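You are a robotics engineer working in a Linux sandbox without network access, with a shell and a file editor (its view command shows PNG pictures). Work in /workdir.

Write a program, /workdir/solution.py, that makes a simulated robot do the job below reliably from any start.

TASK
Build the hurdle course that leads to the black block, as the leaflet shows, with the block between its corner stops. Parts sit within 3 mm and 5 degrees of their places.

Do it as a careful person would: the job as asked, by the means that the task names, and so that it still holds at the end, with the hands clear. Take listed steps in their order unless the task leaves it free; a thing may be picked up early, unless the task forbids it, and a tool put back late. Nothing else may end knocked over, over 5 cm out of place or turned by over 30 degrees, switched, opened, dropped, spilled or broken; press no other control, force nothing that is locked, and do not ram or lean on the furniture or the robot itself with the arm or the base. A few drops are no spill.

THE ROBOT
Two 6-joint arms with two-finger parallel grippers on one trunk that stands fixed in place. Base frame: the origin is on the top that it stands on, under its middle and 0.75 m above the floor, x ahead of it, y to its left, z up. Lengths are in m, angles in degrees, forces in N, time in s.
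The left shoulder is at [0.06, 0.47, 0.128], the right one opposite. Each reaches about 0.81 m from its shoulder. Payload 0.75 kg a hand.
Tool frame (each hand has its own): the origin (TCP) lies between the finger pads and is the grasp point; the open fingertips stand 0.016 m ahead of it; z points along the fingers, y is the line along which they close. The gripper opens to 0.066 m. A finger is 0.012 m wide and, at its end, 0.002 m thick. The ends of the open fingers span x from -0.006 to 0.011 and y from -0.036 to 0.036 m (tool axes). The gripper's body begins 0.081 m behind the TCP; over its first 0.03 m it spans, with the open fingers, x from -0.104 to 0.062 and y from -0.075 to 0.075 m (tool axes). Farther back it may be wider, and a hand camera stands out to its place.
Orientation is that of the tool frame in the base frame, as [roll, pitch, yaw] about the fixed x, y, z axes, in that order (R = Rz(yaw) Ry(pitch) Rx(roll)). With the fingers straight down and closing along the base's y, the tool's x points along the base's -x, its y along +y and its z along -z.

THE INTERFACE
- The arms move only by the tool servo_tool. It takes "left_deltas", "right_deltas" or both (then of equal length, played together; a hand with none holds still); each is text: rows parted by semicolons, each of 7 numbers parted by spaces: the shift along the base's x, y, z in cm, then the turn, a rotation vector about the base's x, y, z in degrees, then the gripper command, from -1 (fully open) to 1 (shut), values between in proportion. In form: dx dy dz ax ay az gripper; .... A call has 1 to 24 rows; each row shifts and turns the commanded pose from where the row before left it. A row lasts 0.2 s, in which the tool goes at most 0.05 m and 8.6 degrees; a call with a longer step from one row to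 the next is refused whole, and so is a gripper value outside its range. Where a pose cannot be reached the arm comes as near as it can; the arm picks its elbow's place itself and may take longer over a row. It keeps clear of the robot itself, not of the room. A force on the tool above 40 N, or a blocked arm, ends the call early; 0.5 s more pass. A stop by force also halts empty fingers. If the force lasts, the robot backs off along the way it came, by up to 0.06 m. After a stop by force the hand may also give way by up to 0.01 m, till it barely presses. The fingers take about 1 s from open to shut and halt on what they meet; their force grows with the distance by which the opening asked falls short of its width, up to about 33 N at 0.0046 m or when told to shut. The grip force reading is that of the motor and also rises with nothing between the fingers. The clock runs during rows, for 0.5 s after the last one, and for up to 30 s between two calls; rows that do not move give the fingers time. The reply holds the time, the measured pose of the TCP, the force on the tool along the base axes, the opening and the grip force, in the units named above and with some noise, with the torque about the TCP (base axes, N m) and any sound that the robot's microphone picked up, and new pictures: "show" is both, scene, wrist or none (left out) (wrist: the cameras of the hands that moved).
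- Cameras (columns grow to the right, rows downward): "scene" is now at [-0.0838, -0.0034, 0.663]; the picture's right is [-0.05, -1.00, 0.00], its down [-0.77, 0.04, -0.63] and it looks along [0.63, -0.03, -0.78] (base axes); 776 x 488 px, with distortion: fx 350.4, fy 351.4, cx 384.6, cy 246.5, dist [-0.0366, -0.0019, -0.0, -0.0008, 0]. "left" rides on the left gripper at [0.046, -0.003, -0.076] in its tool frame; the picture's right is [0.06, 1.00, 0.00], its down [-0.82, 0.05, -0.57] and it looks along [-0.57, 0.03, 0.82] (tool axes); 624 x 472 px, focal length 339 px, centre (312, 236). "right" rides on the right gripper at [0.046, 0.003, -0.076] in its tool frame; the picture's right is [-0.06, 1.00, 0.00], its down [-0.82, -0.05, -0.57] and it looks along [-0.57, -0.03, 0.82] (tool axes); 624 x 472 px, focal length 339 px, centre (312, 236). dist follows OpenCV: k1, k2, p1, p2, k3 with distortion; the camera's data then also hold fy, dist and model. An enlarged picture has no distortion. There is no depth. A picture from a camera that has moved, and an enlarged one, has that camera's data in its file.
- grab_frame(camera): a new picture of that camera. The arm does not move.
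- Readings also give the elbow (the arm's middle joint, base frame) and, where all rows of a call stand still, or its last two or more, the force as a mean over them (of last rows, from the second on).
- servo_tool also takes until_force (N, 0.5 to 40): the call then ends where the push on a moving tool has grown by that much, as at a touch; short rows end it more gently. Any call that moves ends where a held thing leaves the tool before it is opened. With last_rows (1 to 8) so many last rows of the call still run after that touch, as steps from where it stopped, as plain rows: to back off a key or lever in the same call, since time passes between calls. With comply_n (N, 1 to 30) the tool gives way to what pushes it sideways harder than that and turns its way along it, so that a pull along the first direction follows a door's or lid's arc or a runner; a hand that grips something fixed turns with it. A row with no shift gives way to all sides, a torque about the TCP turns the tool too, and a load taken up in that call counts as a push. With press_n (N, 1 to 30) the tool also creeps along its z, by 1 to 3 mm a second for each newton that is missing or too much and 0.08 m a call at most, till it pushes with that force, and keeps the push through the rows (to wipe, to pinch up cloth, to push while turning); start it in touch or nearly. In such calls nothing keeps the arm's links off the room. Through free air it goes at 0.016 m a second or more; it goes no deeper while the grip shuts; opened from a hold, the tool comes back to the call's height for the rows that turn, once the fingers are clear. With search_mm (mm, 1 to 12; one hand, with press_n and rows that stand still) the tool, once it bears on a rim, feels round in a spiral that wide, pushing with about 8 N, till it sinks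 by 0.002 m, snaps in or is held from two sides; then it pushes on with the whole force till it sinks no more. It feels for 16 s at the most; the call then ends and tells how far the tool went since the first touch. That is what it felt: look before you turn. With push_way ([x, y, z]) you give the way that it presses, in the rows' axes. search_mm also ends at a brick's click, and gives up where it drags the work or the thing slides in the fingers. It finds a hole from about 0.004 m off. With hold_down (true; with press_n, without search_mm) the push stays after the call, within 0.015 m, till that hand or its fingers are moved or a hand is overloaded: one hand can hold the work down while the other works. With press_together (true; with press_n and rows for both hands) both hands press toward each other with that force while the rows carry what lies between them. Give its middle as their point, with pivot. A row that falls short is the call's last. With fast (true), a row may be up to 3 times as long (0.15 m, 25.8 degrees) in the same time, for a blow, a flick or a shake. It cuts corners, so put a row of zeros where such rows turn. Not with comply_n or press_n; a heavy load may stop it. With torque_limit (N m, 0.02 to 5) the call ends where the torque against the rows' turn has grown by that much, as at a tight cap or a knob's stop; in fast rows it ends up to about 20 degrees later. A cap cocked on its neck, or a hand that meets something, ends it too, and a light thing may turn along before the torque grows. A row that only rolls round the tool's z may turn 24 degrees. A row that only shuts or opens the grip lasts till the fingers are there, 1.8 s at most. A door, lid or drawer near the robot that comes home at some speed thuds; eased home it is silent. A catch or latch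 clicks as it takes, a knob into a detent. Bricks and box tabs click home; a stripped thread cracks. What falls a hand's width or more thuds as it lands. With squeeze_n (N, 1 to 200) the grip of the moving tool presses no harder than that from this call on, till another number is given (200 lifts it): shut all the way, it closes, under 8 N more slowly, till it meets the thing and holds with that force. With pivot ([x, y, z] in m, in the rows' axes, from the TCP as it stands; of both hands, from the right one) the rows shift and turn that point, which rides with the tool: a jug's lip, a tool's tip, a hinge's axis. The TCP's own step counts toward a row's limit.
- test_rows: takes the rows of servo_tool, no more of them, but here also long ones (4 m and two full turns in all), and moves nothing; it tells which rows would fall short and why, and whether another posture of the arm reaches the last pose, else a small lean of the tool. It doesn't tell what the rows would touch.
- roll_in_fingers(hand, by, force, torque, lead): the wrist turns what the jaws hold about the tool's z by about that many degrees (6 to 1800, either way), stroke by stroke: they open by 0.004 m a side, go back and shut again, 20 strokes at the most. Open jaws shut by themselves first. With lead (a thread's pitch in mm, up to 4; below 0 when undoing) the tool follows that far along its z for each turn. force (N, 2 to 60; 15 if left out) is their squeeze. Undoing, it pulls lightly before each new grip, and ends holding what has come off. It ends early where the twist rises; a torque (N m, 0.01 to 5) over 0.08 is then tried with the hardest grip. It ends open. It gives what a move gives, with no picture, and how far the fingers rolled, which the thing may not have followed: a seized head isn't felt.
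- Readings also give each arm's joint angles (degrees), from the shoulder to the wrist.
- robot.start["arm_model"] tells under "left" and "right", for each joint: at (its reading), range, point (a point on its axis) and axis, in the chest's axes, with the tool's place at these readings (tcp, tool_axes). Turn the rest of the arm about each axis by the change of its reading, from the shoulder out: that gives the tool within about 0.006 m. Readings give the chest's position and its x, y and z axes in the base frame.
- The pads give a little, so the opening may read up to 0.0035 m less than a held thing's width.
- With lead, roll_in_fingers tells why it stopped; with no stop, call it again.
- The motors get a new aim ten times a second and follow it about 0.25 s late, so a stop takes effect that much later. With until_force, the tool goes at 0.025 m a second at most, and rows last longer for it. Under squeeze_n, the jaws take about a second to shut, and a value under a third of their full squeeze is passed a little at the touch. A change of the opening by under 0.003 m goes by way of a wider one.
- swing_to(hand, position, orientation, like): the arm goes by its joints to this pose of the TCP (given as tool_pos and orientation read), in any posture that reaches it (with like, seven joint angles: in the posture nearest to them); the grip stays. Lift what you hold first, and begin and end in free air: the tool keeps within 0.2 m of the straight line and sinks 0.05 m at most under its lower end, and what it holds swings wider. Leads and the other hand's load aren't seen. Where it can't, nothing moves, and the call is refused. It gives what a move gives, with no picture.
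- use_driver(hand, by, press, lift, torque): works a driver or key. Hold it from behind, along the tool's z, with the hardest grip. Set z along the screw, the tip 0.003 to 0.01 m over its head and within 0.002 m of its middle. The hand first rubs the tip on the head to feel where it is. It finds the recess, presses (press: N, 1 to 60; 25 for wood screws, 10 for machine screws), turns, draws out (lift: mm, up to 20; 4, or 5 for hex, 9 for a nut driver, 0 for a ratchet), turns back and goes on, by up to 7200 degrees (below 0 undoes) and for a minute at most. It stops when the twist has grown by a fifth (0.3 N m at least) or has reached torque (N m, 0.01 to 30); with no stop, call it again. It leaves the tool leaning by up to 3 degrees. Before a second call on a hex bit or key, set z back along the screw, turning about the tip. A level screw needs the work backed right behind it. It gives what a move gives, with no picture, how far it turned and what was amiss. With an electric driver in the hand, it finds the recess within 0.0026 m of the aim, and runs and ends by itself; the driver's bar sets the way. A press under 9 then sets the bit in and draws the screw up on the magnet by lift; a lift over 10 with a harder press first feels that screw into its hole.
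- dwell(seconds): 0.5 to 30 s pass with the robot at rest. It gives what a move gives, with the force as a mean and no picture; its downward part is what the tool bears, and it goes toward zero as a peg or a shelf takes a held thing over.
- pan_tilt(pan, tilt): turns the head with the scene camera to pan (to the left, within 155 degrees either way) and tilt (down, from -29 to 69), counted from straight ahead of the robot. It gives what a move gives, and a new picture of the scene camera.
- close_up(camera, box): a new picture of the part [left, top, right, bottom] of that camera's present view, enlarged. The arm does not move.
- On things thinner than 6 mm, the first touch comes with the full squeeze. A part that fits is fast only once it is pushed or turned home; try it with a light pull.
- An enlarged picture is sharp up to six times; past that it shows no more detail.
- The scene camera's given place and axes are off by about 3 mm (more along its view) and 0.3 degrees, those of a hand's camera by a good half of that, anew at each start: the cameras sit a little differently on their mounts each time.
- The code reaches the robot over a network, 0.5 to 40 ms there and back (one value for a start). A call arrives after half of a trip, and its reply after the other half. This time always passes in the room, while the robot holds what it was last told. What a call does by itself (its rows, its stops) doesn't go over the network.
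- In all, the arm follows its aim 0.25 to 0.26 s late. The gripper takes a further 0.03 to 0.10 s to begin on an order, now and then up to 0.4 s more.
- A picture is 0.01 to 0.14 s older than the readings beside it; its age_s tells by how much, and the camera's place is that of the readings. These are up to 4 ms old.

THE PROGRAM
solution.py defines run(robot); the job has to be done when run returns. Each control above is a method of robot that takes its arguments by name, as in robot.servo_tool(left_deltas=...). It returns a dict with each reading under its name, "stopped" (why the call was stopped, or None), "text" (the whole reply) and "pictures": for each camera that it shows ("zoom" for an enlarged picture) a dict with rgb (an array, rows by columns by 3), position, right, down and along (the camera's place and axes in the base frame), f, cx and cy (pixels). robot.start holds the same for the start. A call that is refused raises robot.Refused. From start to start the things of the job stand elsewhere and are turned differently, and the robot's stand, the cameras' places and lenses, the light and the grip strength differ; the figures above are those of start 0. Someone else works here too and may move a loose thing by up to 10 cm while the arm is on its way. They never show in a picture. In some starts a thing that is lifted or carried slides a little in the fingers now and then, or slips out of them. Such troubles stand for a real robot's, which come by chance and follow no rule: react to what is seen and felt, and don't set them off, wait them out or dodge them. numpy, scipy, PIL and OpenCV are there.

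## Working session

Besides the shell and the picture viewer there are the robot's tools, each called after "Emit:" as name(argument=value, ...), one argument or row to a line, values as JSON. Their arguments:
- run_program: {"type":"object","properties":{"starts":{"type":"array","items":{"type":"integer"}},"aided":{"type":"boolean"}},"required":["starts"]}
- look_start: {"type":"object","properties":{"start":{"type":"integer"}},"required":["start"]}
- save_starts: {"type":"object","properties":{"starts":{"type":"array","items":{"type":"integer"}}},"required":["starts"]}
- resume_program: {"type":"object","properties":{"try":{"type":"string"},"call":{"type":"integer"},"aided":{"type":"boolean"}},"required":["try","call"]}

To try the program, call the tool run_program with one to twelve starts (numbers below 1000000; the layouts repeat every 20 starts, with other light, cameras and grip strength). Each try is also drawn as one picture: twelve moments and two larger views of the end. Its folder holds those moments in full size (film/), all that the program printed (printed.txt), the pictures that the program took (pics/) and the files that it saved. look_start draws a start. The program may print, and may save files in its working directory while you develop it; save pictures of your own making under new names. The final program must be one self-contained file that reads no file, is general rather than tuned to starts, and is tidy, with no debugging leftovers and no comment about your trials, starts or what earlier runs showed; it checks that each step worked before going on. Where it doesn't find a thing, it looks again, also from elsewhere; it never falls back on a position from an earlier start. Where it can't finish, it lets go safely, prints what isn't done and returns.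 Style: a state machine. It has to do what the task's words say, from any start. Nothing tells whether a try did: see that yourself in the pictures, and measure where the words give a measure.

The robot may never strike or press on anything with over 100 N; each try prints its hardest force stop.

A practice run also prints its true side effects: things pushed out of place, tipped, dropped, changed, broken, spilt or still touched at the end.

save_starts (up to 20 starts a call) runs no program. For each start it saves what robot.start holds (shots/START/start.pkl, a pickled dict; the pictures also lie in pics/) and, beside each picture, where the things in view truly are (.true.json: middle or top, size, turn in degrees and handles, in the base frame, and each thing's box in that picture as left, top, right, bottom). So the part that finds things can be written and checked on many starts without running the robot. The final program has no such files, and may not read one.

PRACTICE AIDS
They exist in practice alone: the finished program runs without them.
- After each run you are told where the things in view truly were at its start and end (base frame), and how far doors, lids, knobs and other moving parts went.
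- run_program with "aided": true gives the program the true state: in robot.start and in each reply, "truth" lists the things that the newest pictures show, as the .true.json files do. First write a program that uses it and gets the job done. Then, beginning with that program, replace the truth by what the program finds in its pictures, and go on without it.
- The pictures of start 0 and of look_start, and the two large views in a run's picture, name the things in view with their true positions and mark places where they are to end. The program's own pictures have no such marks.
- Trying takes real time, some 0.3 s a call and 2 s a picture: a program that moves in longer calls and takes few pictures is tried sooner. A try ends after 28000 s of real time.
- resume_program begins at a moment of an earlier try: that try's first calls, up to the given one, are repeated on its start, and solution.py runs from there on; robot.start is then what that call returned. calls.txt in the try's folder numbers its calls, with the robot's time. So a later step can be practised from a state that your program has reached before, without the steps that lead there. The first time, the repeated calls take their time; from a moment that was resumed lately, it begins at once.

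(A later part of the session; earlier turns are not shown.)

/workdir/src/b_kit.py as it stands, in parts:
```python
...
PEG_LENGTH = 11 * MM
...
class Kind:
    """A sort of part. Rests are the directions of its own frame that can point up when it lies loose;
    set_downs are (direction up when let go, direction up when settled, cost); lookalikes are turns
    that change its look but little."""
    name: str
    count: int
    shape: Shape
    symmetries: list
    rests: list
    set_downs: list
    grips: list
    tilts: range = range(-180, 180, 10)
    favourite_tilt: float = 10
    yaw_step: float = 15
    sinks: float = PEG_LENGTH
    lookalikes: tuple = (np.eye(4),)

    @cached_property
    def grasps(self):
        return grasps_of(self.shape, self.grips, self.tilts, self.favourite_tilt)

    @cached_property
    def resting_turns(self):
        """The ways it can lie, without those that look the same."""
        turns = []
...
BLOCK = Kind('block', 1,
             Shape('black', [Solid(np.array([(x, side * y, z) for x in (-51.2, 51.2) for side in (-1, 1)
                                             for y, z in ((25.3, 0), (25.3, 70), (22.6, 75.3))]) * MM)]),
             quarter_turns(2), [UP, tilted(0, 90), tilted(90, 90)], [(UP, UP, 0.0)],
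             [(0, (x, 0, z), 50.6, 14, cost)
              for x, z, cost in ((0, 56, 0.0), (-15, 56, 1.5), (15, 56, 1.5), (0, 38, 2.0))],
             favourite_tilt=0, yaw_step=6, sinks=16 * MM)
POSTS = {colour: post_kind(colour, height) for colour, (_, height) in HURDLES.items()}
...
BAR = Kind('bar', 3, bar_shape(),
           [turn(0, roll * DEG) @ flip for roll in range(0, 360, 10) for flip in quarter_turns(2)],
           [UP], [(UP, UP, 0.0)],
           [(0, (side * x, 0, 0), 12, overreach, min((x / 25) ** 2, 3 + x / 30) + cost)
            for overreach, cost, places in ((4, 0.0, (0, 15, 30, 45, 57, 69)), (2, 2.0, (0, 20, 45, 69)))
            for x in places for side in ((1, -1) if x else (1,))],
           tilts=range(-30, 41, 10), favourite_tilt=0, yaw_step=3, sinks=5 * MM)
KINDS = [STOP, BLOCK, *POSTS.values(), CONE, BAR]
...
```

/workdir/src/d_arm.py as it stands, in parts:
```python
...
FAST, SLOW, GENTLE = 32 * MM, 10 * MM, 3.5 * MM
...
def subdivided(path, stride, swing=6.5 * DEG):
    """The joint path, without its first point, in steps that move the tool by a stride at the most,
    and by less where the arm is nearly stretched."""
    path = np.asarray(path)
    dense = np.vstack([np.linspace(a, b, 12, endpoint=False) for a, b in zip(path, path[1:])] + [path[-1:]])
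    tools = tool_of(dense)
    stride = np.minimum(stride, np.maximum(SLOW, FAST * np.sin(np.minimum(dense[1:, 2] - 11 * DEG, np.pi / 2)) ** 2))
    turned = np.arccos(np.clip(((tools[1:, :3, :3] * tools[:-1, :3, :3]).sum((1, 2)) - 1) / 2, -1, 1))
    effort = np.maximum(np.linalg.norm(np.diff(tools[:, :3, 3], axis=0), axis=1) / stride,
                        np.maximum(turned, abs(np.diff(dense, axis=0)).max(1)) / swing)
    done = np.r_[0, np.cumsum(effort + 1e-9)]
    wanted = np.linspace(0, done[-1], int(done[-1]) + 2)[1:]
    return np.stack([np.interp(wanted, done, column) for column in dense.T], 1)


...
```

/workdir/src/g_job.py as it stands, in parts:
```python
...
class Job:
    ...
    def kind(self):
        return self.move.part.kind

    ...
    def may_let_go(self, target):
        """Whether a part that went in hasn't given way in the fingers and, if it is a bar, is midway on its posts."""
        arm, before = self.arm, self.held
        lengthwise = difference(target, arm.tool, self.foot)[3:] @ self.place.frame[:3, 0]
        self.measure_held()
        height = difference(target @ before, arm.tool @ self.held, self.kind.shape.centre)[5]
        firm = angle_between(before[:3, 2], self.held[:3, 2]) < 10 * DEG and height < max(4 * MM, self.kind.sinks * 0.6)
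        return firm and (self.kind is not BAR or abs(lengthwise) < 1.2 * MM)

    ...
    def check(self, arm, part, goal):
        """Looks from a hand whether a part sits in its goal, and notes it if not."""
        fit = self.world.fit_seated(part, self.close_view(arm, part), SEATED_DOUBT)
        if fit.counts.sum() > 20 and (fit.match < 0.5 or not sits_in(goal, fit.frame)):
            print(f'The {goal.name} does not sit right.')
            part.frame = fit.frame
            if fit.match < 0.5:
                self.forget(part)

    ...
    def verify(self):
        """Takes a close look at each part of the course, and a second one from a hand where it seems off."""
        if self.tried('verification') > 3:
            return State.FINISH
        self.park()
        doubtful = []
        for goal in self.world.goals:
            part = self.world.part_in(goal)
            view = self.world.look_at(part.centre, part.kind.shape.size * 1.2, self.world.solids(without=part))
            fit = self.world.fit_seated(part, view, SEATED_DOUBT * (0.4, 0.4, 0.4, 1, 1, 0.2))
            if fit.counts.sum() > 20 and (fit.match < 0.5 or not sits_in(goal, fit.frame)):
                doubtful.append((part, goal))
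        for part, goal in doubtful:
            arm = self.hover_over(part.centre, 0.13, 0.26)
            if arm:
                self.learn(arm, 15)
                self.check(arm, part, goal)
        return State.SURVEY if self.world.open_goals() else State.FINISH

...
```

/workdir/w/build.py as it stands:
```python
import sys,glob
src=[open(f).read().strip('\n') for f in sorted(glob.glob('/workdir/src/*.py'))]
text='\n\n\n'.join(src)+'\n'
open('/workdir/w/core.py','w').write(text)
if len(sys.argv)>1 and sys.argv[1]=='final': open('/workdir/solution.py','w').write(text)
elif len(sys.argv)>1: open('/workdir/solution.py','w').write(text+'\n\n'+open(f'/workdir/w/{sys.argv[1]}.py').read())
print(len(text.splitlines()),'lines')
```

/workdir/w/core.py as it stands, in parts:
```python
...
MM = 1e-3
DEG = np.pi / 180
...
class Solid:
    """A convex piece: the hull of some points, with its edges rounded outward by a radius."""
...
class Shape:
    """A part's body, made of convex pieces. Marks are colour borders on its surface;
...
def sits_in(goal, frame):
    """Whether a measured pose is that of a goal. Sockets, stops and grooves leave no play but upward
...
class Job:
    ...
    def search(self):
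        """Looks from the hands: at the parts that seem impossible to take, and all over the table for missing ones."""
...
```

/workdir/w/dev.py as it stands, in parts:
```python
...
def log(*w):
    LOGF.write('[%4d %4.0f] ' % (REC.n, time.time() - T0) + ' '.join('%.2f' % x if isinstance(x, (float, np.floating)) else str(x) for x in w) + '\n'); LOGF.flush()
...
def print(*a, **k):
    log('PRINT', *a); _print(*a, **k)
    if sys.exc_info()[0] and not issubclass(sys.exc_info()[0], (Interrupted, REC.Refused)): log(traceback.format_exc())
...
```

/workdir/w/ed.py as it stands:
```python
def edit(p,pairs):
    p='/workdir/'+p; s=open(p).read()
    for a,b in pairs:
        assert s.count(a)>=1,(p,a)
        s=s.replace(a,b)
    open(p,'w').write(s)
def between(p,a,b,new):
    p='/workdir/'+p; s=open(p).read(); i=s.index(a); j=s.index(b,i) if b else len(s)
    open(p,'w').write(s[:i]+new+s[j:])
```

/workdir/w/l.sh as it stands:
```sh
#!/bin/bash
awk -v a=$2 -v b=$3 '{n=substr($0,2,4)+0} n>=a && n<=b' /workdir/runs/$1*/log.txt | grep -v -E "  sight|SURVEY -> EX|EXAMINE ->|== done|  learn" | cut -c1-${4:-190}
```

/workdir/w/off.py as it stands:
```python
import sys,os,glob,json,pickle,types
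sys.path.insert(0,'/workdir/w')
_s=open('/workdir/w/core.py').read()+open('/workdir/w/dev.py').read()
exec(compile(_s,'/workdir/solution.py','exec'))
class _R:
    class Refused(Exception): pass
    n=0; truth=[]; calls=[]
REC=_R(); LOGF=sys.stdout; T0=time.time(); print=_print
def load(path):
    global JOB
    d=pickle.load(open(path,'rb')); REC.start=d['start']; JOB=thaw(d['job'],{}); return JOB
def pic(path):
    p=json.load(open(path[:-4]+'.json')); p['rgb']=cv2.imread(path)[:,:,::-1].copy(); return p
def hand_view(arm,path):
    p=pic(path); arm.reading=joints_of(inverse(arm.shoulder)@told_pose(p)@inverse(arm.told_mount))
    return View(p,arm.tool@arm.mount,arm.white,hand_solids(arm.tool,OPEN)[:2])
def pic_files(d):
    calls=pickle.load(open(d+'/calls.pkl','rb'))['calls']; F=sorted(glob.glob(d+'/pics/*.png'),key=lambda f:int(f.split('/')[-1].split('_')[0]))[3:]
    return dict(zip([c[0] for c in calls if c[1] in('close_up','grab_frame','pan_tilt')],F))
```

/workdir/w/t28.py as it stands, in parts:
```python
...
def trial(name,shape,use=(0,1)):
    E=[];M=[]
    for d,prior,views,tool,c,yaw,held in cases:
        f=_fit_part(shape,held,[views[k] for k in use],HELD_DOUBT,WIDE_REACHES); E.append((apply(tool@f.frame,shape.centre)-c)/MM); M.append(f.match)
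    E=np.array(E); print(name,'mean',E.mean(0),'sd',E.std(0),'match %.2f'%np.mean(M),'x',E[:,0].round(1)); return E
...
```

```bash
cd /workdir && w/l.sh 024_start135 190 470 175 | grep -v -E "GRASP -> CARRY|RELEASE -> SURVEY|SEAT -> REL"; grep "verify" runs/024_start135/log.txt | cut -c1-170
```

```text
[ 191  269]   remeasure corner stop True [0.97 1.  ] [99 75] merits [2.89] rot[-0.  -0.4  0.3] mm[ 0.1 -0.3 -0.1] 
[ 191  269] INSPECT -> GRASP corner stop right cost 0.4 w28 open 44 lean 2 at [ 468. -309.   39.]
[ 199  275]   held [0.97 0.96] [84 50] rot[2.2 1.3 0.3] mm[0.4 0.5 0.3] w 27.00 
[ 200  279] CARRY -> SEAT corner stop 3 lean 3
[ 202  281]   held [0.86 0.92] [73 56] rot[1.6 0.1 1.2] mm[-0.1 -0.2  0.3] w 27.00 
[ 208  286]   push True [ 2.8 -1. 20.3] [-0.7 -0.3 13.8] [-0.8 -0.4 11.4] [-0.6 -0.2 13.6] *[ 0.2 -0.9 0. ]
[ 210  287]   held [0.9  0.98] [71 45] rot[ 0.7 -0.5  0.4] mm[ 0.1 -0.1 -0.3] w 27.00 
[ 215  292]   check corner stop 3 1.00 [100] rot[-0.1  0.4  1.2] mm[ 0.6 -0.4 -0.4]
[ 221  299] CHOOSE -> INSPECT corner stop right cost 1.7 w38 open 54 lean 33 at [ 517. -448.   18.]
[ 224  304]   remeasure corner stop True [0.71 0.78] [70 91] merits [2.35 2.34 2.31] rot[2.3 1.6 0.1] mm[-0.2 -0.5  0. ] 
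[ 224  304] INSPECT -> GRASP corner stop right cost 1.6 w38 open 54 lean 30 at [ 517. -449.   19.]
[ 232  311]   held [0.92 0.  ] [94  0] rot[ 0.9 -1.3  0.7] mm[-0.2  0.7 -0.1] w 38.40 
[ 233  314] CARRY -> SEAT corner stop 2 lean 9
[ 235  315]   held [0.91 0.93] [93 53] rot[ 0.  -0.   0.1] mm[ 0.1  0.  -0.2] w 38.40 
[ 241  320]   push False [-0.6 0.5 22.3] [ 0.5 -0.3 19. ] [-0.9 -0.8 11.6] [ 0.5 0.4 13.9] *[-1.3 1.5 8.4]
[ 245  323]   held [0.89 0.88] [91 50] rot[-0.5  2.7  0.5] mm[ 0.2  0.1 -0.3] w 38.40 
[ 253  333]   push True [-0.3 -0.6 22.1] [ 0.4 -0.3 20.7] [ 0.8 -0.4 14.2] [ 0.2 0.1 13.5] *[-2.2 2.3 6.4] *[-1.4 4.8 2.1] *[-1.5 4.9 1.3]
[ 255  334]   held [0.78 0.92] [78 49] rot[ 0.4 29.8  7. ] mm[ 1.4  0.2 -2.2] w 38.10 
[ 259  338]   held [0.84 0.98] [85 60] rot[-0.   0.1  0.1] mm[-0.1  0.   0.2] w 38.10 
[ 260  339] SEAT -> CARRY 
[ 262  341]   held [0.88 0.97] [89 59] rot[-0.1 -0.1  0. ] mm[-0. -0.  0.] w 38.10 
[ 263  362] CARRY -> SEAT spot [157. -70.  13.] lean 3
[ 265  364]   held [0.88 0.  ] [89  0] rot[ 0.2  0.1 -0.2] mm[-0.1  0.   0.1] w 38.00 
[ 272  370]   remeasure corner stop True [1.] [104] merits [2.94] rot[-0.2 -0.1 -0.7] mm[ 1.5 -0.5 -0.8] 
[ 278  379] CHOOSE -> INSPECT corner stop right cost 1.5 w38 open 54 lean 30 at [165. -49.  19.]
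[ 281  384]   remeasure corner stop True [0.99] [97] merits [2.91] rot[ 0.4 -0.1  0.1] mm[-0.1 -0.3  0.2] 
[ 281  384] INSPECT -> GRASP corner stop right cost 1.5 w38 open 54 lean 30 at [165. -49.  19.]
[ 290  390]   held [0.89 1.  ] [92 52] rot[ 0.2 -0.9 -0.2] mm[1.1 0.8 0.3] w 38.40 
[ 291  393] CARRY -> SEAT corner stop 2 lean 9
[ 293  394]   held [0.9  0.98] [92 58] rot[-0.2  0.7 -0.1] mm[-0.  -0.   0.1] w 38.40 
[ 301  401]   push True [ 0.8 -0. 23.7] [ 0.4 0.4 18.6] [-1.  1.3 14.1] [ 0.5 0.4 14. ] *[-2.5 3.6 6.3] *[-3.7 5.1 2.5] *[-3.5 5.4 1.9]
[ 303  402]   held [0.82 0.98] [84 59] rot[ 0.2 23.8  0.8] mm[ 1.9  0.  -2.2] w 38.40 
[ 307  406]   held [0.81 1.  ] [83 63] rot[-0.   1.1 -0.1] mm[-0.   0.   0.1] w 38.40 
[ 308  406] SEAT -> CARRY 
[ 310  407]   held [0.83 1.  ] [85 63] rot[0.  0.2 0. ] mm[ 0. -0. -0.] w 38.40 
[ 311  409] CARRY -> SEAT corner stop 2 lean 35
[ 313  410]   held [0.87 0.95] [90 86] rot[ 0.1 -0.4  0. ] mm[ 0.  -0.  -0.1] w 38.40 
[ 318  414]   push False [-1.2 1.3 23.7] [-0.5 -0.4 18.3] [-0.3 -0.5 14.1] *[-1.  1.8 8.9]
[ 322  417]   held [0.85 0.98] [87 91] rot[-0.1  2.5  0.4] mm[ 0.1  0.  -0.3] w 38.40 
[ 328  422]   push False [ 0.3 -0.2 24.9] [-0.5 0.1 18.8] [-0.2 -1.5 13.3] [ 0.1 0.1 12.3] *[0.3 3.5 9.1]
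[ 332  425]   held [0.88 1.  ] [ 93 114] rot[0.9 8.2 1.6] mm[ 0.3  0.  -0.9] w 38.20 
[ 333  425] SEAT -> CARRY 
[ 335  427]   held [0.9 1. ] [ 95 114] rot[-0.1  0.6  0. ] mm[ 0.  0. -0.] w 38.20 
[ 336  447] CARRY -> SEAT spot [157. -70.  13.] lean 6
[ 338  448]   held [0.83 0.  ] [86  0] rot[ 0.  -2.3 -0.2] mm[-0.2  0.   0.2] w 38.20 
[ 345  453]   remeasure corner stop True [1.] [101] merits [2.95] rot[ 0.1 -0.1 -0. ] mm[ 1.3  0.2 -0.8] 
[ 351  458] CHOOSE -> INSPECT corner stop right cost 1.5 w38 open 54 lean 30 at [164. -48.  19.]
[ 354  463]   remeasure corner stop True [0.99] [97] merits [2.91] rot[ 0.1 -0.1  0.1] mm[ 0.1 -0.4 -0. ] 
[ 354  463] INSPECT -> GRASP corner stop right cost 1.5 w38 open 54 lean 30 at [164. -49.  19.]
[ 366  471]   held [0.88 1.  ] [91 52] rot[-0.1 -0.5  0.1] mm[0.3 0.8 0.2] w 38.40 
[ 367  474] CARRY -> SEAT corner stop 2 lean 10
[ 369  475]   held [0.88 0.93] [91 56] rot[-0.4  0.4 -0.2] mm[ 0.  -0.   0.1] w 38.40 
[ 374  479]   push False [-0.1 0.9 25.1] [-0.6 0. 16.9] [-0.1 -0.6 13. ] *[-3.1 3.5 5.3]
[ 378  482]   held [0.9  0.98] [93 60] rot[ 0.9 17.5  1.6] mm[ 1.6 -0.  -1.3] w 38.40 
[ 379  482] SEAT -> CARRY 
[ 381  483]   held [0.92 0.98] [95 60] rot[0.  0.2 0. ] mm[-0.   0.   0.1] w 38.40 
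[ 382  484] CARRY -> SEAT corner stop 2 lean 28
[ 384  486]   held [0.91 0.95] [94 82] rot[-0.1 -0.3 -0.1] mm[ 0.   0.  -0.1] w 38.40 
[ 390  490]   push True [-0.1 0. 22.2] [ 0.7 0.2 17.8] [-1. -0.7 11.9] [-0.4 -0.6 13. ] *[-1.1 0.6 -0.6]
[ 392  491]   held [0.85 0.92] [64 76] rot[-0.2  3.1  0.4] mm[ 0.1 -0.  -0.1] w 38.40 
[ 397  494]   check corner stop 2 1.00 [74] rot[-0.2 -0.1 -0.3] mm[-0.3  0.5 -0.2]
[ 403  502] CHOOSE -> INSPECT block right cost 7.0 w51 open 66 lean 49 at [494. -50.  55.]
[ 406  506]   remeasure block True [0.92 0.86] [ 80 117] merits [2.66] rot[ 0.5 -0.6  0.2] mm[ 0.3 -1.  -0.3] 
[ 406  507] INSPECT -> GRASP block right cost 7.0 w51 open 66 lean 50 at [494. -51.  55.]
[ 413  514]   held [0.67 0.5 ] [48 55] rot[ 0.  -0.4 -0.4] mm[-1.6  0.9 -0.9] w 50.60 
[ 416  524] CARRY -> SEAT block lean 50
[ 418  525]   held [0.61 1.  ] [44 39] rot[0.3 0.7 0.2] mm[ 0.  -0.1  0.5] w 50.60 
[ 428  537]   push True [-1.5 -2.1 23.4] [ 0.9 0.1 22.6] [ 0.9 -0.7 18.9] [-0.7 -1.8 17.5] [-0.6 -0.8 18.5] [-0.2 0.3 19.2] *[ 2.2 1.2 12.7] *[0. 1.2 4.2] *[0.4 1.6 4.2]
[ 430  539]   held [0.57 1.  ] [43 42] rot[-0.8  8.8 -0.3] mm[ 2.8  0.3 -0.8] w 50.40 
[ 434  542] PRINT The block does not sit right.
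[ 434  542]   check block 0.70 [55] rot[ 0.  -9.2 -0.7] mm[1.7 1.6 7.1]
[ 440  550] CHOOSE -> INSPECT block right cost 0.1 w51 open 66 lean 9 at [331. -56.  83.]
[ 443  554]   remeasure block True [0.78] [65] merits [2.28 2.05 2.05] rot[-0.6  0.3 -0.1] mm[-0.1  0.3  0.3] 
[ 443  554] INSPECT -> GRASP block right cost 0.1 w51 open 66 lean 9 at [331. -56.  84.]
[ 452  564]   held [0.68 0.4 ] [54 27] rot[-0.7 -0.3 -0.2] mm[-0.2  0.9  0.3] w 50.40 
[ 453  566] CARRY -> SEAT block lean 1
[ 455  569]   held [0.72 0.43] [58 29] rot[0.1 0.2 0. ] mm[-0.1 -0.  -0. ] w 50.40 
[ 463  576]   push True [ 0.2 -0.6 25.6] [-0.8 0. 22.6] [-0.3 -1.2 17.8] [ 0.4 -0.7 16.1] [-0.7 -2.4 14.5] [-1. -1.4 15.1] *[ 2.  0.7 -0.3]
[ 465  580]   held [0.72 0.35] [58 17] rot[0.4 0.3 0.1] mm[ 0.1 -0.1  0. ] w 50.40 
[ 469  585]   check block 0.81 [68] rot[-0.5  0.1 -0.3] mm[ 1.9  0.8 -0.6]
[ 842 1075]   verify blue 0.91 [79] rot[-0.1 -0.4 -0.8] mm[-0.7  0.4  0. ]
[ 843 1077]   verify red 0.95 [96] rot[ 0.  -0.1 -0.2] mm[-0.3  0.2  0.2]
[ 855 1093]   verify blue 0.91 [57] rot[ 0.2  0.1 -5.3] mm[ 0.9 -0.4 -0.1]
[ 860 1103]   verify orange 0.89 [81] rot[-0.6  0.4  0. ] mm[0.1 0.1 0. ]
[ 861 1103]   verify orange 1.00 [38] rot[ 0.8  0.4 -2. ] mm[0.8 0.4 0. ]
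[ 862 1104]   verify orange 0.99 [70] rot[-1.7 -0.   2. ] mm[ 0.8 -0.2  0. ]
[ 863 1105]   verify orange 0.88 [99] rot[-1.5 -0.1  3.8] mm[ 0.5 -0.2 -0. ]
[ 864 1105]   verify black 0.75 [108] rot[-0.1 -0.5 -0.2] mm[ 2.2  0.7 -0.3]
[ 865 1106]   verify blue 0.95 [62] rot[-0.1 -0.4  0.6] mm[-0.4  0.5  0.1]
[ 866 1106]   verify blue 0.99 [72] rot[-0.1 -0.4 -0.9] mm[-0.8  0.4  0.1]
[ 867 1107]   verify yellow 0.51 [55] rot[-0.1 -0.5 -0.3] mm[-0.5  0.4  0. ]
[ 868 1107]   verify yellow 0.95 [66] rot[ 0.5 -2.1  0. ] mm[-0.9  0.  -0.2]
[ 869 1108]   verify green 0.98 [53] rot[ 0.  -0.6 -0.1] mm[-0.2  0.  -0. ]
[ 870 1109]   verify green 0.98 [66] rot[ 0.1 -0.7 -0. ] mm[-0.5 -0.1 -0. ]
[ 871 1109]   verify purple 0.97 [65] rot[-0.8  1.2  1.4] mm[-0.2 -0.1 -0. ]
[ 872 1110]   verify red 0.94 [99] rot[ 0.  -0.1  0. ] mm[-1.9 -0.2  0.2]
[ 873 1110]   verify red 0.85 [97] rot[ 0.  -0.2  0.2] mm[-1.5  0.2  0.2]
[ 874 1111]   verify red 0.95 [96] rot[ 0.  -0.1 -0.2] mm[-0.3  0.2  0.3]
```

```bash
cd /workdir && python w/fin.py 021 022 023 | cut -c1-90 > /tmp/fin.txt; for d in runs/02[1234]_*; do n=${d##*start}; echo "$n $(grep -B4 'check block' $d/log.txt | grep -o '\*\[[^]]*\]$' | tail -1) chk $(grep 'check block' $d/log.txt | tail -1 | grep -o 'mm.*') | $(grep "^$n " /tmp/fin.txt | sed -E 's/stop max.*//; s/^[0-9]+ [0-9]+//')"; done
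```

```text
64  chk mm[-0.3 -0.1 -0.6] |  block [ 1.  -0.2  0. ] 0.0 bars x [ 0.  0. -1.] 
76  chk mm[-0.2  0.8 -0.5] |  block [1.  0.8 0. ] 0.0 bars x [0. 0. 0.] 
77  chk mm[ 0.4  1.  -0.3] |  block [2.  0.8 0. ] 0.0 bars x [1. 0. 0.] 
79  chk mm[-0.9  0.8 -0.4] |  block [1.  0.8 0. ] 0.0 bars x [1. 0. 1.] 
100  chk mm[-2.   1.3 -0.6] |  block [0.  0.8 0. ] 0.0 bars x [-1. -1.  1.] 
101  chk mm[0.8 0.4 0.2] |  block [ 2.  -0.2  0. ] 0.0 bars x [1. 0. 1.] 
102  chk mm[-0.1  0.1  0.4] |  block [2.  0.8 0. ] 0.0 bars x [ 1.  2. -1.] 
103  chk mm[ 0.2 -0.4 -0.1] |  block [ 2.  -0.2  0. ] 0.0 bars x [1. 0. 1.] 
105  chk mm[ 0.2 -0.7 -0.3] |  block [ 2.  -0.2  0. ] 0.0 bars x [0. 2. 0.] 
106  chk mm[ 0.5  1.1 -0.4] |  block [2.  0.8 0. ] 0.0 bars x [1. 0. 1.] 
107  chk mm[ 0.7  0.  -0.4] |  block [ 2.  -0.2  0. ] 0.0 bars x [ 0.  1. -1.] 
108  chk mm[-2.2 -0.4  0.2] |  block [-1.  -0.2  0. ] -1.0 bars x [0. 1. 1.] 
109  chk mm[ 1.1 -0.2  0.2] |  block [ 1.  -0.2  0. ] 0.0 bars x [0. 1. 1.] 
110  chk mm[ 0.4 -0.9 -0.4] |  block [ 1.  -1.2  0. ] 0.0 bars x [1. 2. 1.] 
111  chk mm[ 0.5 -0.4 -0.5] |  block [ 1.  -0.2  0. ] 0.0 bars x [1. 1. 0.] 
112  chk mm[ 1.3  0.1 -0.5] |  block [ 2.  -1.2  0. ] -1.0 bars x [-1.  1.  1.] 
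113  chk mm[ 0.1  0.1 -0.4] |  block [ 0.  -0.2  0. ] 0.0 bars x [1. 1. 1.] 
114  chk mm[ 0.9 -0.3 -0.1] |  block [ 1.  -0.2  0. ] 0.0 bars x [-1.  1. -1.] 
115  chk mm[-0.7  1.1  0.4] |  block [-1.   0.8  0. ] 0.0 bars x [ 1.  1. -1.] 
118  chk mm[ 0.5 -0.6 -0.6] |  block [ 1.  -0.2  0. ] 0.0 bars x [1. 0. 1.] 
121  chk mm[-0.1 -0.9 -0.5] | 
124  chk mm[-0.3  0.4 -0.4] | 
126  chk mm[-0.4 -0.1 -0.2] | 
130  chk mm[ 0.4 -0.4 -0.4] | 
133  chk mm[ 0.9 -0.4 -0.6] | 
135  chk mm[ 1.9  0.8 -0.6] | 
```

```bash
cd /workdir && python - <<'E'
import glob,re
fin={l.split()[0]:l for l in open('/tmp/fin.txt')}
for d in sorted(glob.glob('runs/02[1234]_*')):
    n=d.split('start')[1]; push=None; out=None
    for l in open(d+'/log.txt'):
        if ' push ' in l: push=l.strip().split('*')[-1]
        if 'check block' in l: out=push
    print(n,out,re.search(r'block (\[[^]]*\])',fin[n]).group(1) if n in fin else '')
E
```

```text
64 [-0.7 -0.2 -0.7] [ 1.  -0.2  0. ]
76 [-0.2 1. -0.3] [1.  0.8 0. ]
77 [-0.1 0.4 -0.1] [2.  0.8 0. ]
79 [-0.3 0. -0.4] [1.  0.8 0. ]
100 [-0.1 0.7 -0.1] [0.  0.8 0. ]
101 [0.3 0. 0.4] [ 2.  -0.2  0. ]
102 [1. 0.1 0.8] [2.  0.8 0. ]
103 [-0.6 0.4 -0.3] [ 2.  -0.2  0. ]
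105 [ 0.4 -1.3 0. ] [ 2.  -0.2  0. ]
106 [0.2 1.6 0.1] [2.  0.8 0. ]
107 [ 0.2 -0.1 -0.4] [ 2.  -0.2  0. ]
108 [-1.4 2.3 4.6] [-1.  -0.2  0. ]
109 [0.7 0.1 0.7] [ 1.  -0.2  0. ]
110 [ 0.6 -0.7 -0.3] [ 1.  -1.2  0. ]
111 [ 1.2 -1.2 0.2] [ 1.  -0.2  0. ]
112 [ 0.8 1. -0.6] [ 2.  -1.2  0. ]
113 [ 0.  0.2 -0.2] [ 0.  -0.2  0. ]
114 [ 0.3 -0.4 0.2] [ 1.  -0.2  0. ]
115 [-0.9 0.6 0.7] [-1.   0.8  0. ]
118 [ 1.2 -0.2 0.7] [ 1.  -0.2  0. ]
121 [-0.7 -0.9 -0.7] 
124 [-0.5 0.7 -0.2] 
126 [ 0.3 -0.8 -0.2] 
130 [ 0.4 -0.6 -0.3] 
133 [ 0.9 -0.6 -0.4] 
135 [ 2.  0.7 -0.3] 
```

```bash
cd /workdir && python - <<'E'
import glob,re,numpy as np
np.set_printoptions(precision=1,suppress=True)
rows={}
for d in sorted(glob.glob('runs/02[123]_*')):
    n=d.split('start')[1]; cur=None; seat=False; H=[]
    for l in open(d+'/log.txt'):
        m=re.search(r'CARRY -> SEAT (.*) lean',l)
        if m: cur=m.group(1); H=[]
        m=re.search(r'held .* truth e=\[([^]]*)\]',l)
        if m and cur: H.append(np.array(m.group(1).split(),float))
        if 'SEAT -> RELEASE' in l and cur and not cur.startswith('spot') and len(H)>1:
            rows.setdefault(re.sub(r' \d','',cur).replace('far ','').replace('near ',''),[]).append(np.r_[H[-2],H[-1]]); cur=None
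for k,v in rows.items():
    v=np.array(v); print(k,len(v),'mean',np.median(v,0),'sd',v.std(0))
print(np.array(rows['block'])[:,:3].T)
E
```

```text
corner stop 80 mean [ 0.1  0.4 -0.4  0.2  0.4 -0.7] sd [0.4 0.4 0.4 0.4 0.4 0.5]
block 20 mean [-0.9  0.5 -0.3 -0.7  0.3 -0.3] sd [1.  0.4 0.5 0.9 0.4 0.4]
blue post 40 mean [ 0.   0.3 -0.2  0.1  0.4 -0.5] sd [0.4 0.5 0.6 0.3 0.4 0.8]
yellow post 40 mean [ 0.   0.5 -1.4 -0.2  0.4 -1.6] sd [0.3 0.4 0.7 0.4 0.3 0.4]
green post 40 mean [-0.1  0.2 -1.2 -0.1  0.3 -1.1] sd [0.4 0.5 1.  0.4 0.4 0.7]
start cone 20 mean [ 0.2  0.4 -0.1  0.2  0.6  0.2] sd [0.7 0.6 0.8 3.2 4.4 1.8]
bar on the green posts 20 mean [-0.2  0.3  0.3 -0.4  0.4  0.5] sd [0.5 0.5 0.4 0.5 0.4 0.4]
bar on the yellow posts 21 mean [-0.2  0.5  0.3 -0.1  0.5  0.5] sd [0.5 0.3 0.4 0.4 0.3 0.4]
bar on the blue posts 22 mean [ 0.   0.2  0.4 -0.2  0.5  0.5] sd [0.4 0.2 0.5 0.5 0.4 0.4]
[[-1.9 -2.  -1.3 -0.5  1.1 -1.3 -1.  -2.1 -0.3 -1.1 -1.5 -1.4 -0.9 -0.6
   0.3  1.2 -0.1 -0.8  0.5  1.1]
 [ 0.2 -0.3  1.2  0.5 -0.   0.2 -0.1  0.9  0.8  0.2  0.9  0.6  1.1  0.3
   0.4  0.5  0.6  0.9  0.4  0. ]
 [-0.  -0.5 -0.5 -0.7 -0.7  0.5  0.4 -0.8  0.1 -0.6 -0.3 -0.3  0.4 -0.7
  -0.3 -0.4 -0.7 -0.7  1.2 -0.3]]
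```

```bash
cd /workdir && grep -n -A3 "CARRY -> SEAT block" runs/021_start64/log.txt | cut -c1-170; ls -t w/*.py | head -12; grep -l BLOCK w/*.py
```

```text
141:[ 304  490] CARRY -> SEAT block lean 10
142-[ 306  493]   held [0.8 0.5] [65 33] rot[ 0.5 -0.1  0.1] mm[-0.  -0.2  0.1] w 50.40 truth e=[-1.9  0.2 -0. ] tilt 1/1 yaw 180.0/90.0
143-[ 307  495]   sight 28 0.85 rot[-0.  0.  0.] mm[-0.1 -0.   0.1]
144-[ 311  500]   push True [ 0.7 0.1 24.2] [ 0.3 0. 21.6] [-0.1 0. 18.7] *[-0.7 -0.2 -0.7]
w/core.py
w/t29.py
w/t28.py
w/fin.py
w/t27.py
w/t23.py
w/t26.py
w/t25.py
w/dev.py
w/t24.py
w/t22.py
w/t21.py
w/blk.py
w/core.py
```

```bash
cd /workdir && cat w/t29.py | head -50; ls runs/021_start64/dbg | grep -E "^030|^031"
```

```text
__name__='x'
exec(open('/workdir/w/t28.py').read())
for L in (50.3,50.8,51.3):
  for prof in (((25.3,0),(25.3,70.7),(22.5,76)),((25.3,0),(25.3,71.5),(22.5,76)),((25.3,0),(25.3,70),(22.5,75.2)),((25.5,0),(25.5,70),(23,75.2)),((25.3,0),(25.3,70.7),(23,75.5))):
    trial('L%.1f %s'%(L,prof[1:]),mk(L,prof))
0302_held.jpg
0306_held.jpg
0313_held.jpg
0317_chk.jpg
```

View /workdir/runs/021_start64/dbg/0306_held.jpg

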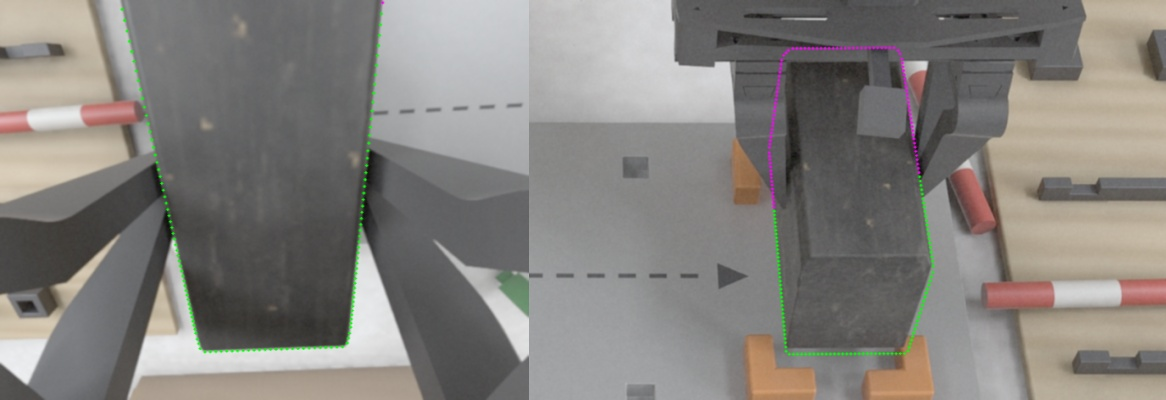

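```bash
cd /workdir && cat w/t28.py; cat w/t27.py | head -60
```

```text
exec(open('/workdir/w/off.py').read())
log=lambda *a:None; draw_fit=lambda *a:None
PL={0:(.33,.05),1:(.28,0),2:(.33,.05),3:(.28,.05),4:(.28,0),5:(.28,.05),6:(.28,-.05),7:(.28,.05),8:(.23,-.05),9:(.33,0),10:(.28,0),11:(.33,.05),12:(.28,.05),13:(.33,0),14:(.28,.05),15:(.33,.05),16:(.28,0),17:(.33,.05),18:(.33,.05),19:(.33,-.05)}
cases=[]
for d in sorted(glob.glob('/workdir/runs/019*')+glob.glob('/workdir/runs/02[12]*')):
    L=[l for l in open(d+'/log.txt') if 'CARRY -> SEAT block' in l]; n=int(L[0][1:5]); F=pic_files(d)
    calls={c[0]:c for c in pickle.load(open(d+'/calls.pkl','rb'))['calls']}
    J=load(d+'/st/%04d_SEAT.pkl'%n); it=iter(range(n+1,n+9))
    def shot(camera,box=None):
        k=next(it); return {'pictures':{'zoom':pic(F[k]),camera:pic(F[k])}}
    REC.close_up=REC.grab_frame=shot
    prior=J.held; target=J.aim() if 0 else None
    got={}
    _fh=fit_held
    def fit_held(kind,held,views): got['v']=views; return _fh(kind,held,views)
    target=J.aim(); fit_held=_fh
    corr=J.place.frame@inverse(J.held)@inverse(target)   # model -> plate-true
    T=[t for k in(n+1,n+2) for t in calls[k][3].get('truth') or [] if t['name']=='block']
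    if not T: continue
    P=pose((*PL[int(d.split('start')[1])%20],0))
    tool=P@inverse(J.world.plate)@corr@J.arm.tool
    cases.append((d[-9:],prior,got['v'],tool,np.array(T[0]['centre']),T[0]['yaw'],J.held))
def trial(name,shape,use=(0,1)):
    E=[];M=[]
    for d,prior,views,tool,c,yaw,held in cases:
        f=_fit_part(shape,held,[views[k] for k in use],HELD_DOUBT,WIDE_REACHES); E.append((apply(tool@f.frame,shape.centre)-c)/MM); M.append(f.match)
    E=np.array(E); print(name,'mean',E.mean(0),'sd',E.std(0),'match %.2f'%np.mean(M),'x',E[:,0].round(1)); return E
def mk(L=51.7,prof=((25.3,0),(25.3,70),(22.5,76)),r=0):
    return Shape('black',[Solid(np.array([(x,s*(y-r),np.clip(z,r,76-r)) for x in(-L+r,L-r) for s in(-1,1) for y,z in prof])*MM,r*MM)])
if __name__=='__main__':
  print('cam dir x',np.array([np.sign((c[3]@c[2][0].frame)[0,3]-c[4][0]) for c in cases]),'yaw',[c[5] for c in cases])
  trial('now',mk()); trial('hand only',mk(),(0,))
  for L in (50.5,51.2,52.2): trial('L%.1f'%L,mk(L))
  for r in (1,2,3): trial('r%d'%r,mk(52,((25.5,0),(25.5,72),(24,76)),r)); trial('   hand',mk(52,((25.5,0),(25.5,72),(24,76)),r),(0,))
exec(open('/workdir/w/off.py').read())
J=load(sys.argv[1]); world=W=J.world; arms=J.arms
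part=W.loose_parts()[0]; kind=part.kind
relief, crowded = world.relief(without=part), world.relief()
points = apply(part.frame, kind.shape.cloud)
longest = np.linalg.eigh(np.cov(points[:, :2].T))[1][:, 1]
base = pose((*part.centre[:2], points[:, 2].min().clip(0))) @ turn(2, np.arctan2(longest[1], longest[0]))
for track in (base @ quarter_turns(4))[::2]:
    body = apply(inverse(track), points); poses = shoving_poses(body)
    st={arm: rate(arm, poses, track[None], crowded)[0][:, 0] + poses.costs for arm in arms}
    print(track[:3,0],track[:3,3],[(np.isfinite(c).sum(),c.min()) for c in st.values()])
    for distance in (0.025, 0.05, 0.09):
        way = np.array([track @ pose((x, 0, 0)) for x in np.linspace(0.012, distance, 6)])
        print(distance,[relief.room(shifted(way, 3 * MM * UP), body * (1, width, 1))/MM for width in (1,0.1)],[np.isfinite(rate(arm, poses, way, relief, np.isfinite(c))[0]).sum(0) for arm,c in st.items()])
```

```bash
cd /workdir && sed -i "s#sorted(glob.glob('/workdir/runs/019\*')+glob.glob('/workdir/runs/02\[12\]\*'))#sorted(glob.glob('/workdir/runs/02[123]*'))#" w/t28.py && cat > w/t30.py <<'E'
__name__='x'
exec(open('/workdir/w/t28.py').read())
print('cam dir x',np.array([np.sign((c[3]@c[2][0].frame)[0,3]-c[4][0]) for c in cases]))
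def mk2(prof):
    return Shape('black',[Solid(np.array([(s*x,t*y,z) for s in(-1,1) for t in(-1,1) for x,y,z in prof])*MM)])
for name,prof in dict(now=((51.2,25.3,0),(51.2,25.3,70),(51.2,22.6,75.3)),
   top50=((51.2,25.3,0),(51.2,25.3,70),(50,22.6,75.3)),
   top49=((51.2,25.3,0),(51.2,25.3,70),(49,22.6,75.3)),
   top49h=((51.2,25.3,0),(51.2,25.3,70),(48.5,22.6,76)),
   L50=((50,25.3,0),(50,25.3,70),(50,22.6,75.3)),
   L505=((50.5,25.3,0),(50.5,25.3,70),(50,22.6,75.3)),
   ).items():
    E=trial(name,mk2(prof)); print('    match',end=' ');trial(' hand',mk2(prof),(0,))
E
time python w/t30.py 2>&1 | cut -c1-230
```

```text
cam dir x [-1. -1. -1. -1. -1. -1. -1. -1. -1. -1. -1. -1.  1. -1. -1.  1. -1. -1. -1. -1.]
now mean [-0.38  0.05 -0.78] sd [0.55 0.37 0.58] match 0.68 x [-0.6 -0.4 -0.8 -0.7 -0.1 -0.1 -0.4 -0.9 -0.1 -0.4 -1.2 -0.5 -1.  -0.7 -0.1  0.5 -0.4 -1.2  0.5  0.9]
    match  hand mean [-0.35 -0.01 -0.73] sd [0.56 0.33 0.64] match 0.77 x [-0.6 -0.3 -0.8 -0.7 -0.1 -0.2 -0.  -0.8 -0.1 -0.4 -1.1 -0.5 -1.  -0.7 -0.1  0.5 -0.4 -1.2  0.6  0.9]
top50 mean [ 0.34  0.04 -0.76] sd [0.48 0.38 0.61] match 0.68 x [ 0.6  0.8  0.1  0.5 -0.1  1.1  0.5 -0.7  1.   0.8  0.   0.6  0.1  0.4 -0.1 -0.7  0.8 -0.   0.5  0.6]
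    match  hand mean [ 0.5  -0.03 -0.72] sd [0.45 0.35 0.66] match 0.77 x [ 0.6  1.   0.5  0.7 -0.1  1.   1.   0.6  1.1  0.8  0.1  0.7  0.2  0.5 -0.1 -0.7  0.8  0.   0.6  0.6]
top49 mean [ 0.95  0.04 -0.72] sd [0.95 0.42 0.66] match 0.68 x [ 1.6  1.8  1.2  1.3 -0.1  2.   1.3 -0.7  1.9  1.7  1.   1.6  1.1  1.4  0.1 -1.8  1.8  0.9  0.6  0.5]
    match  hand mean [ 1.2  -0.04 -0.7 ] sd [0.91 0.36 0.67] match 0.76 x [ 1.6  2.   1.5  1.8 -0.1  2.   2.   1.5  2.1  1.8  1.1  1.7  1.1  1.5  0.1 -1.7  1.8  1.   0.6  0.5]
top49h mean [ 0.82  0.05 -0.62] sd [0.85 0.45 0.66] match 0.68 x [ 1.2  1.5  1.   1.8 -0.2  1.9  1.2 -0.7  1.7  1.4  0.6  1.4  1.1  0.8  0.1 -1.6  1.3  0.6  0.6  0.5]
    match  hand mean [ 1.04 -0.04 -0.64] sd [0.83 0.39 0.6 ] match 0.77 x [ 1.2  1.6  1.4  2.  -0.2  1.9  1.8  1.6  1.8  1.4  0.7  1.6  1.1  0.9  0.1 -1.5  1.3  0.7  0.6  0.5]
L50 mean [ 0.17  0.03 -0.73] sd [0.91 0.38 0.63] match 0.68 x [ 0.6  0.7  0.2  0.3 -1.3  1.   0.2 -1.7  0.9  0.7 -0.   0.5  0.2  0.4 -1.1 -0.7  0.7 -0.1 -0.6  2.6]
    match  hand mean [ 0.41 -0.03 -0.72] sd [0.84 0.35 0.65] match 0.76 x [ 0.6  0.9  0.4  0.8 -1.3  1.   1.   0.6  1.1  0.8  0.1  0.7  0.1  0.5 -1.1 -0.7  0.7  0.  -0.6  2.6]
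L505 mean [ 0.27  0.03 -0.75] sd [0.75 0.38 0.62] match 0.68 x [ 0.6  0.8  0.2  0.5 -0.8  1.   0.3 -1.3  0.9  0.7 -0.   0.6  0.2  0.4 -0.6 -0.7  0.7 -0.1 -0.1  2.2]
    match  hand mean [ 0.47 -0.03 -0.72] sd [0.68 0.35 0.66] match 0.76 x [ 0.6  0.9  0.5  0.8 -0.8  1.   1.   0.6  1.1  0.8  0.1  0.7  0.1  0.5 -0.6 -0.7  0.8  0.  -0.1  2.2]
real	0m32.671s
user	0m32.410s
sys	0m0.362s
```

```bash
cd /workdir && python - <<'E'
import sys; sys.path.insert(0,'/workdir/w')
from ed import *
edit('src/b_kit.py',[('''             Shape('black', [Solid(np.array([(x, side * y, z) for x in (-51.2, 51.2) for side in (-1, 1)
                                             for y, z in ((25.3, 0), (25.3, 70), (22.6, 75.3))]) * MM)]),
''','''             Shape('black', [Solid(np.array([(end * x, side * y, z) for end in (-1, 1) for side in (-1, 1) for x, y, z
                                             in ((51.2, 25.3, 0), (51.2, 25.3, 70), (50.6, 22.6, 75.3))]) * MM)]),
'''),
('favourite_tilt=0, yaw_step=6, sinks=16 * MM)','favourite_tilt=0, yaw_step=6, sinks=16 * MM, leeway=1.6 * MM)'),
('favourite_tilt=0, yaw_step=3, sinks=5 * MM)','favourite_tilt=0, yaw_step=3, sinks=5 * MM, leeway=1.2 * MM)'),
('''    sinks: float = PEG_LENGTH
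''','''    sinks: float = PEG_LENGTH
    leeway: float = np.inf
'''),
('''lookalikes are turns
    that change its look but little."""''','''lookalikes are turns
    that change its look but little; leeway is how far off its place it may be let go, lengthwise."""''')])
edit('src/g_job.py',[('''hasn't given way in the fingers and, if it is a bar, is midway on its posts."""''','''hasn't given way in the fingers and, if it has play there, is in the middle."""'''),
('return firm and (self.kind is not BAR or abs(lengthwise) < 1.2 * MM)','return firm and abs(lengthwise) < self.kind.leeway'),
('''and a second one from a hand where it seems off."""''','''and a second one from a hand at bars and doubtful parts."""'''),
('''            if fit.counts.sum() > 20 and (fit.match < 0.5 or not sits_in(goal, fit.frame)):
                doubtful''','''            if goal.kind is BAR or fit.counts.sum() > 20 and (fit.match < 0.5 or not sits_in(goal, fit.frame)):
                doubtful''')])
edit('src/d_arm.py',[('np.maximum(SLOW, FAST * np.sin(np.minimum(dense[1:, 2] - 11 * DEG, np.pi / 2)) ** 2))','np.maximum(GENTLE, FAST * np.sin(np.minimum(dense[1:, 2] - 11 * DEG, np.pi / 2)) ** 3))')])
E
awk 'length>120' src/*.py; ls runs/024_start133/st | sed -n 18,30p | tr '\n' ' '; grep "CHOOSE -> INSPECT block left" runs/024_start133/log.txt | cut -c1-60
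```

```text
0291_SEAT.pkl 0307_CHOOSE.pkl 0316_CARRY.pkl 0319_SEAT.pkl 0338_CHOOSE.pkl 0350_CARRY.pkl 0354_SEAT.pkl 0376_CHOOSE.pkl 0384_CARRY.pkl 0388_SEAT.pkl 0408_CHOOSE.pkl 0418_CARRY.pkl 0421_SEAT.pkl [ 270  335] CHOOSE -> INSPECT block left cost 8.1 w51 open 6
```

```bash
cd /workdir && sed -n 120,200p w/dev.py | cut -c1-220
```

```text
@wrap(World, 'fit_seated')
def _(s, old, part, view, sigma):
    f = LASTFIT['seated'] = old(s, part, view, sigma)
    if JOB.state is not State.RELEASE: log('  verify', part.kind.shape.colour, f.match, f.counts, fmt(difference(part.frame, f.frame, part.kind.shape.centre)))
    return f
_fit_held = fit_held
def fit_held(*a):
    LASTFIT['held'] = _fit_held(*a); return LASTFIT['held']
_sight_plate = sight_plate
def sight_plate(views, plate, *a, **k):
    g = _sight_plate(views, plate, *a, **k)
    if JOB.state is not State.CALIBRATE or g.match < 0.7: log('  sight', g.count, g.match, fmt(difference(views[0].frame, g.frame)))
    return g
_print = print
def print(*a, **k):
    log('PRINT', *a); _print(*a, **k)
    if sys.exc_info()[0] and not issubclass(sys.exc_info()[0], (Interrupted, REC.Refused)): log(traceback.format_exc())
def run(robot):
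    global REC, LOGF, T0, JOB
    os.makedirs('dbg', exist_ok=True); os.makedirs('st', exist_ok=True); LOGF = open('log.txt', 'w'); T0 = time.time(); REC = Rec(robot)
    if CFG.get('resume'):
        d = pickle.load(open(CFG['resume'], 'rb')); REC.start = d['start']; REC.n = d['n']; JOB = thaw(d['job'], {}); JOB.__dict__.setdefault('misses', defaultdict(list))
    else: JOB = Job(REC)
    steps = 0
    try:
        while JOB.state is not State.DONE:
            st = JOB.state
            if st in (State.CHOOSE, State.CARRY, State.SEAT) and CFG.get('save', 1):
                pickle.dump(dict(job=freeze(JOB, {}), start=REC.start, n=REC.n), open('st/%04d_%s.pkl' % (REC.n, st.name), 'wb'))
            if st is State.CHOOSE:
                done = sum(bool(JOB.world.part_in(g)) for g in JOB.world.goals); log('== done', done, 'known', len(JOB.world.parts))
                if done >= CFG.get('until', 99): break
            if 'hook' in globals() and hook(JOB): break
            JOB.state = JOB.step()
            m = JOB.move; note = ''
            if st in (State.CHOOSE, State.INSPECT) and m: note = '%s %s cost %.1f w%.0f open %.0f lean %.0f at %s' % (m.part.kind.name, m.arm.side, m.cost, m.part.kind.grasps.widths[m.grasp] / MM, m.opening / MM, angle_b
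            if st is State.CARRY and JOB.place: note = '%s lean %.0f' % (JOB.place.goal.name if JOB.place.goal else 'spot %s' % np.round(JOB.place.frame[:3, 3] / MM), angle_between(JOB.arm.tool[:3, 2], -UP) / DEG)
            log(st.name, '->', JOB.state.name, note)
            if st is State.SET_UP:
                pickle.dump(dict(job=freeze(JOB, {}), start=REC.start, n=REC.n), open('st/%04d_%s.pkl' % (REC.n, JOB.state.name), 'wb'))
                if CFG.get('setup_only'): break
            if time.time() - T0 > CFG.get('seconds', 3000): break
        for g in JOB.world.goals:
            if not JOB.world.part_in(g) and JOB.state is State.DONE: print('Not done:', g.name)
    except Exception:
        log(traceback.format_exc()); raise
    finally:
        pickle.dump(dict(moves=MOVES, calls=REC.calls), open('calls.pkl', 'wb'))
```

```bash
cd /workdir && echo '{"moves":1,"until":5,"resume":"/workdir/runs/024_start133/st/0270_CHOOSE.pkl"}' > w/cfg.json && python w/build.py dev
```

```text
2363 lines
```

Emit:
resume_program(
  try="024_start133",
  call=270,
  aided=false,
)

```text
start 133: the program ran to its end; ended at 525 s after 66 calls; force stops 0; side effects: none; picture: runs/025_start133/film.png
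truly, at the start (base frame, m): corner stop middle [0.468, -0.243, 0.023], turned -90.0 degrees; corner stop middle [0.468, -0.306, 0.023], turned -90.0 degrees; corner stop middle [0.468, -0.37, 0.023], turned -90.0 degrees; corner stop middle [0.464, -0.506, 0.007], turned 107.0 degrees; block middle [0.498, -0.092, 0.038], turned -146.0 degrees; hurdle post middle [0.455, 0.421, 0.067], turned -94.0 degrees; hurdle post middle [0.385, 0.426, 0.067], turned -94.0 degrees; striped bar middle [0.24, -0.232, 0.014], turned 134.0 degrees; hurdle post middle [0.449, 0.336, 0.053], turned -94.0 degrees; hurdle post middle [0.379, 0.341, 0.053], turned -94.0 degrees; striped bar middle [0.362, -0.491, 0.006], turned -100.0 degrees; hurdle post middle [0.345, 0.298, 0.038], turned -140.0 degrees; hurdle post middle [0.253, 0.319, 0.038], turned 44.0 degrees; striped bar middle [0.36, -0.311, 0.014], turned 177.0 degrees; course plate middle [0.33, 0.0, 0.009], turned -90.0 degrees; course parts board middle [0.364, 0.342, 0.01], turned -94.0 degrees
truly, at the end (base frame, m): corner stop middle [0.381, -0.083, 0.021], turned 180.0 degrees; corner stop middle [0.279, -0.084, 0.021], turned -90.0 degrees; corner stop middle [0.279, -0.132, 0.021], turned 1.0 degrees; block middle [0.329, -0.109, 0.056], turned 90.0 degrees; hurdle post middle [0.455, 0.421, 0.067], turned -94.0 degrees; hurdle post middle [0.385, 0.426, 0.067], turned -94.0 degrees; striped bar middle [0.236, -0.233, 0.014], turned 126.0 degrees; hurdle post middle [0.449, 0.336, 0.053], turned -94.0 degrees; hurdle post middle [0.379, 0.341, 0.053], turned -94.0 degrees; striped bar middle [0.362, -0.491, 0.006], turned -100.0 degrees; hurdle post middle [0.345, 0.298, 0.038], turned -140.0 degrees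; hurdle post middle [0.253, 0.319, 0.038], turned 44.0 degrees; striped bar middle [0.357, -0.312, 0.014], turned 177.0 degrees; start cone middle [0.522, -0.506, 0.023], turned -167.0 degrees
truly, parts that move: cardboard flap turns from 0 (shut) to 150 (open) degrees: -0 at the start, -0 to -0 on the way, -0 at the end
```

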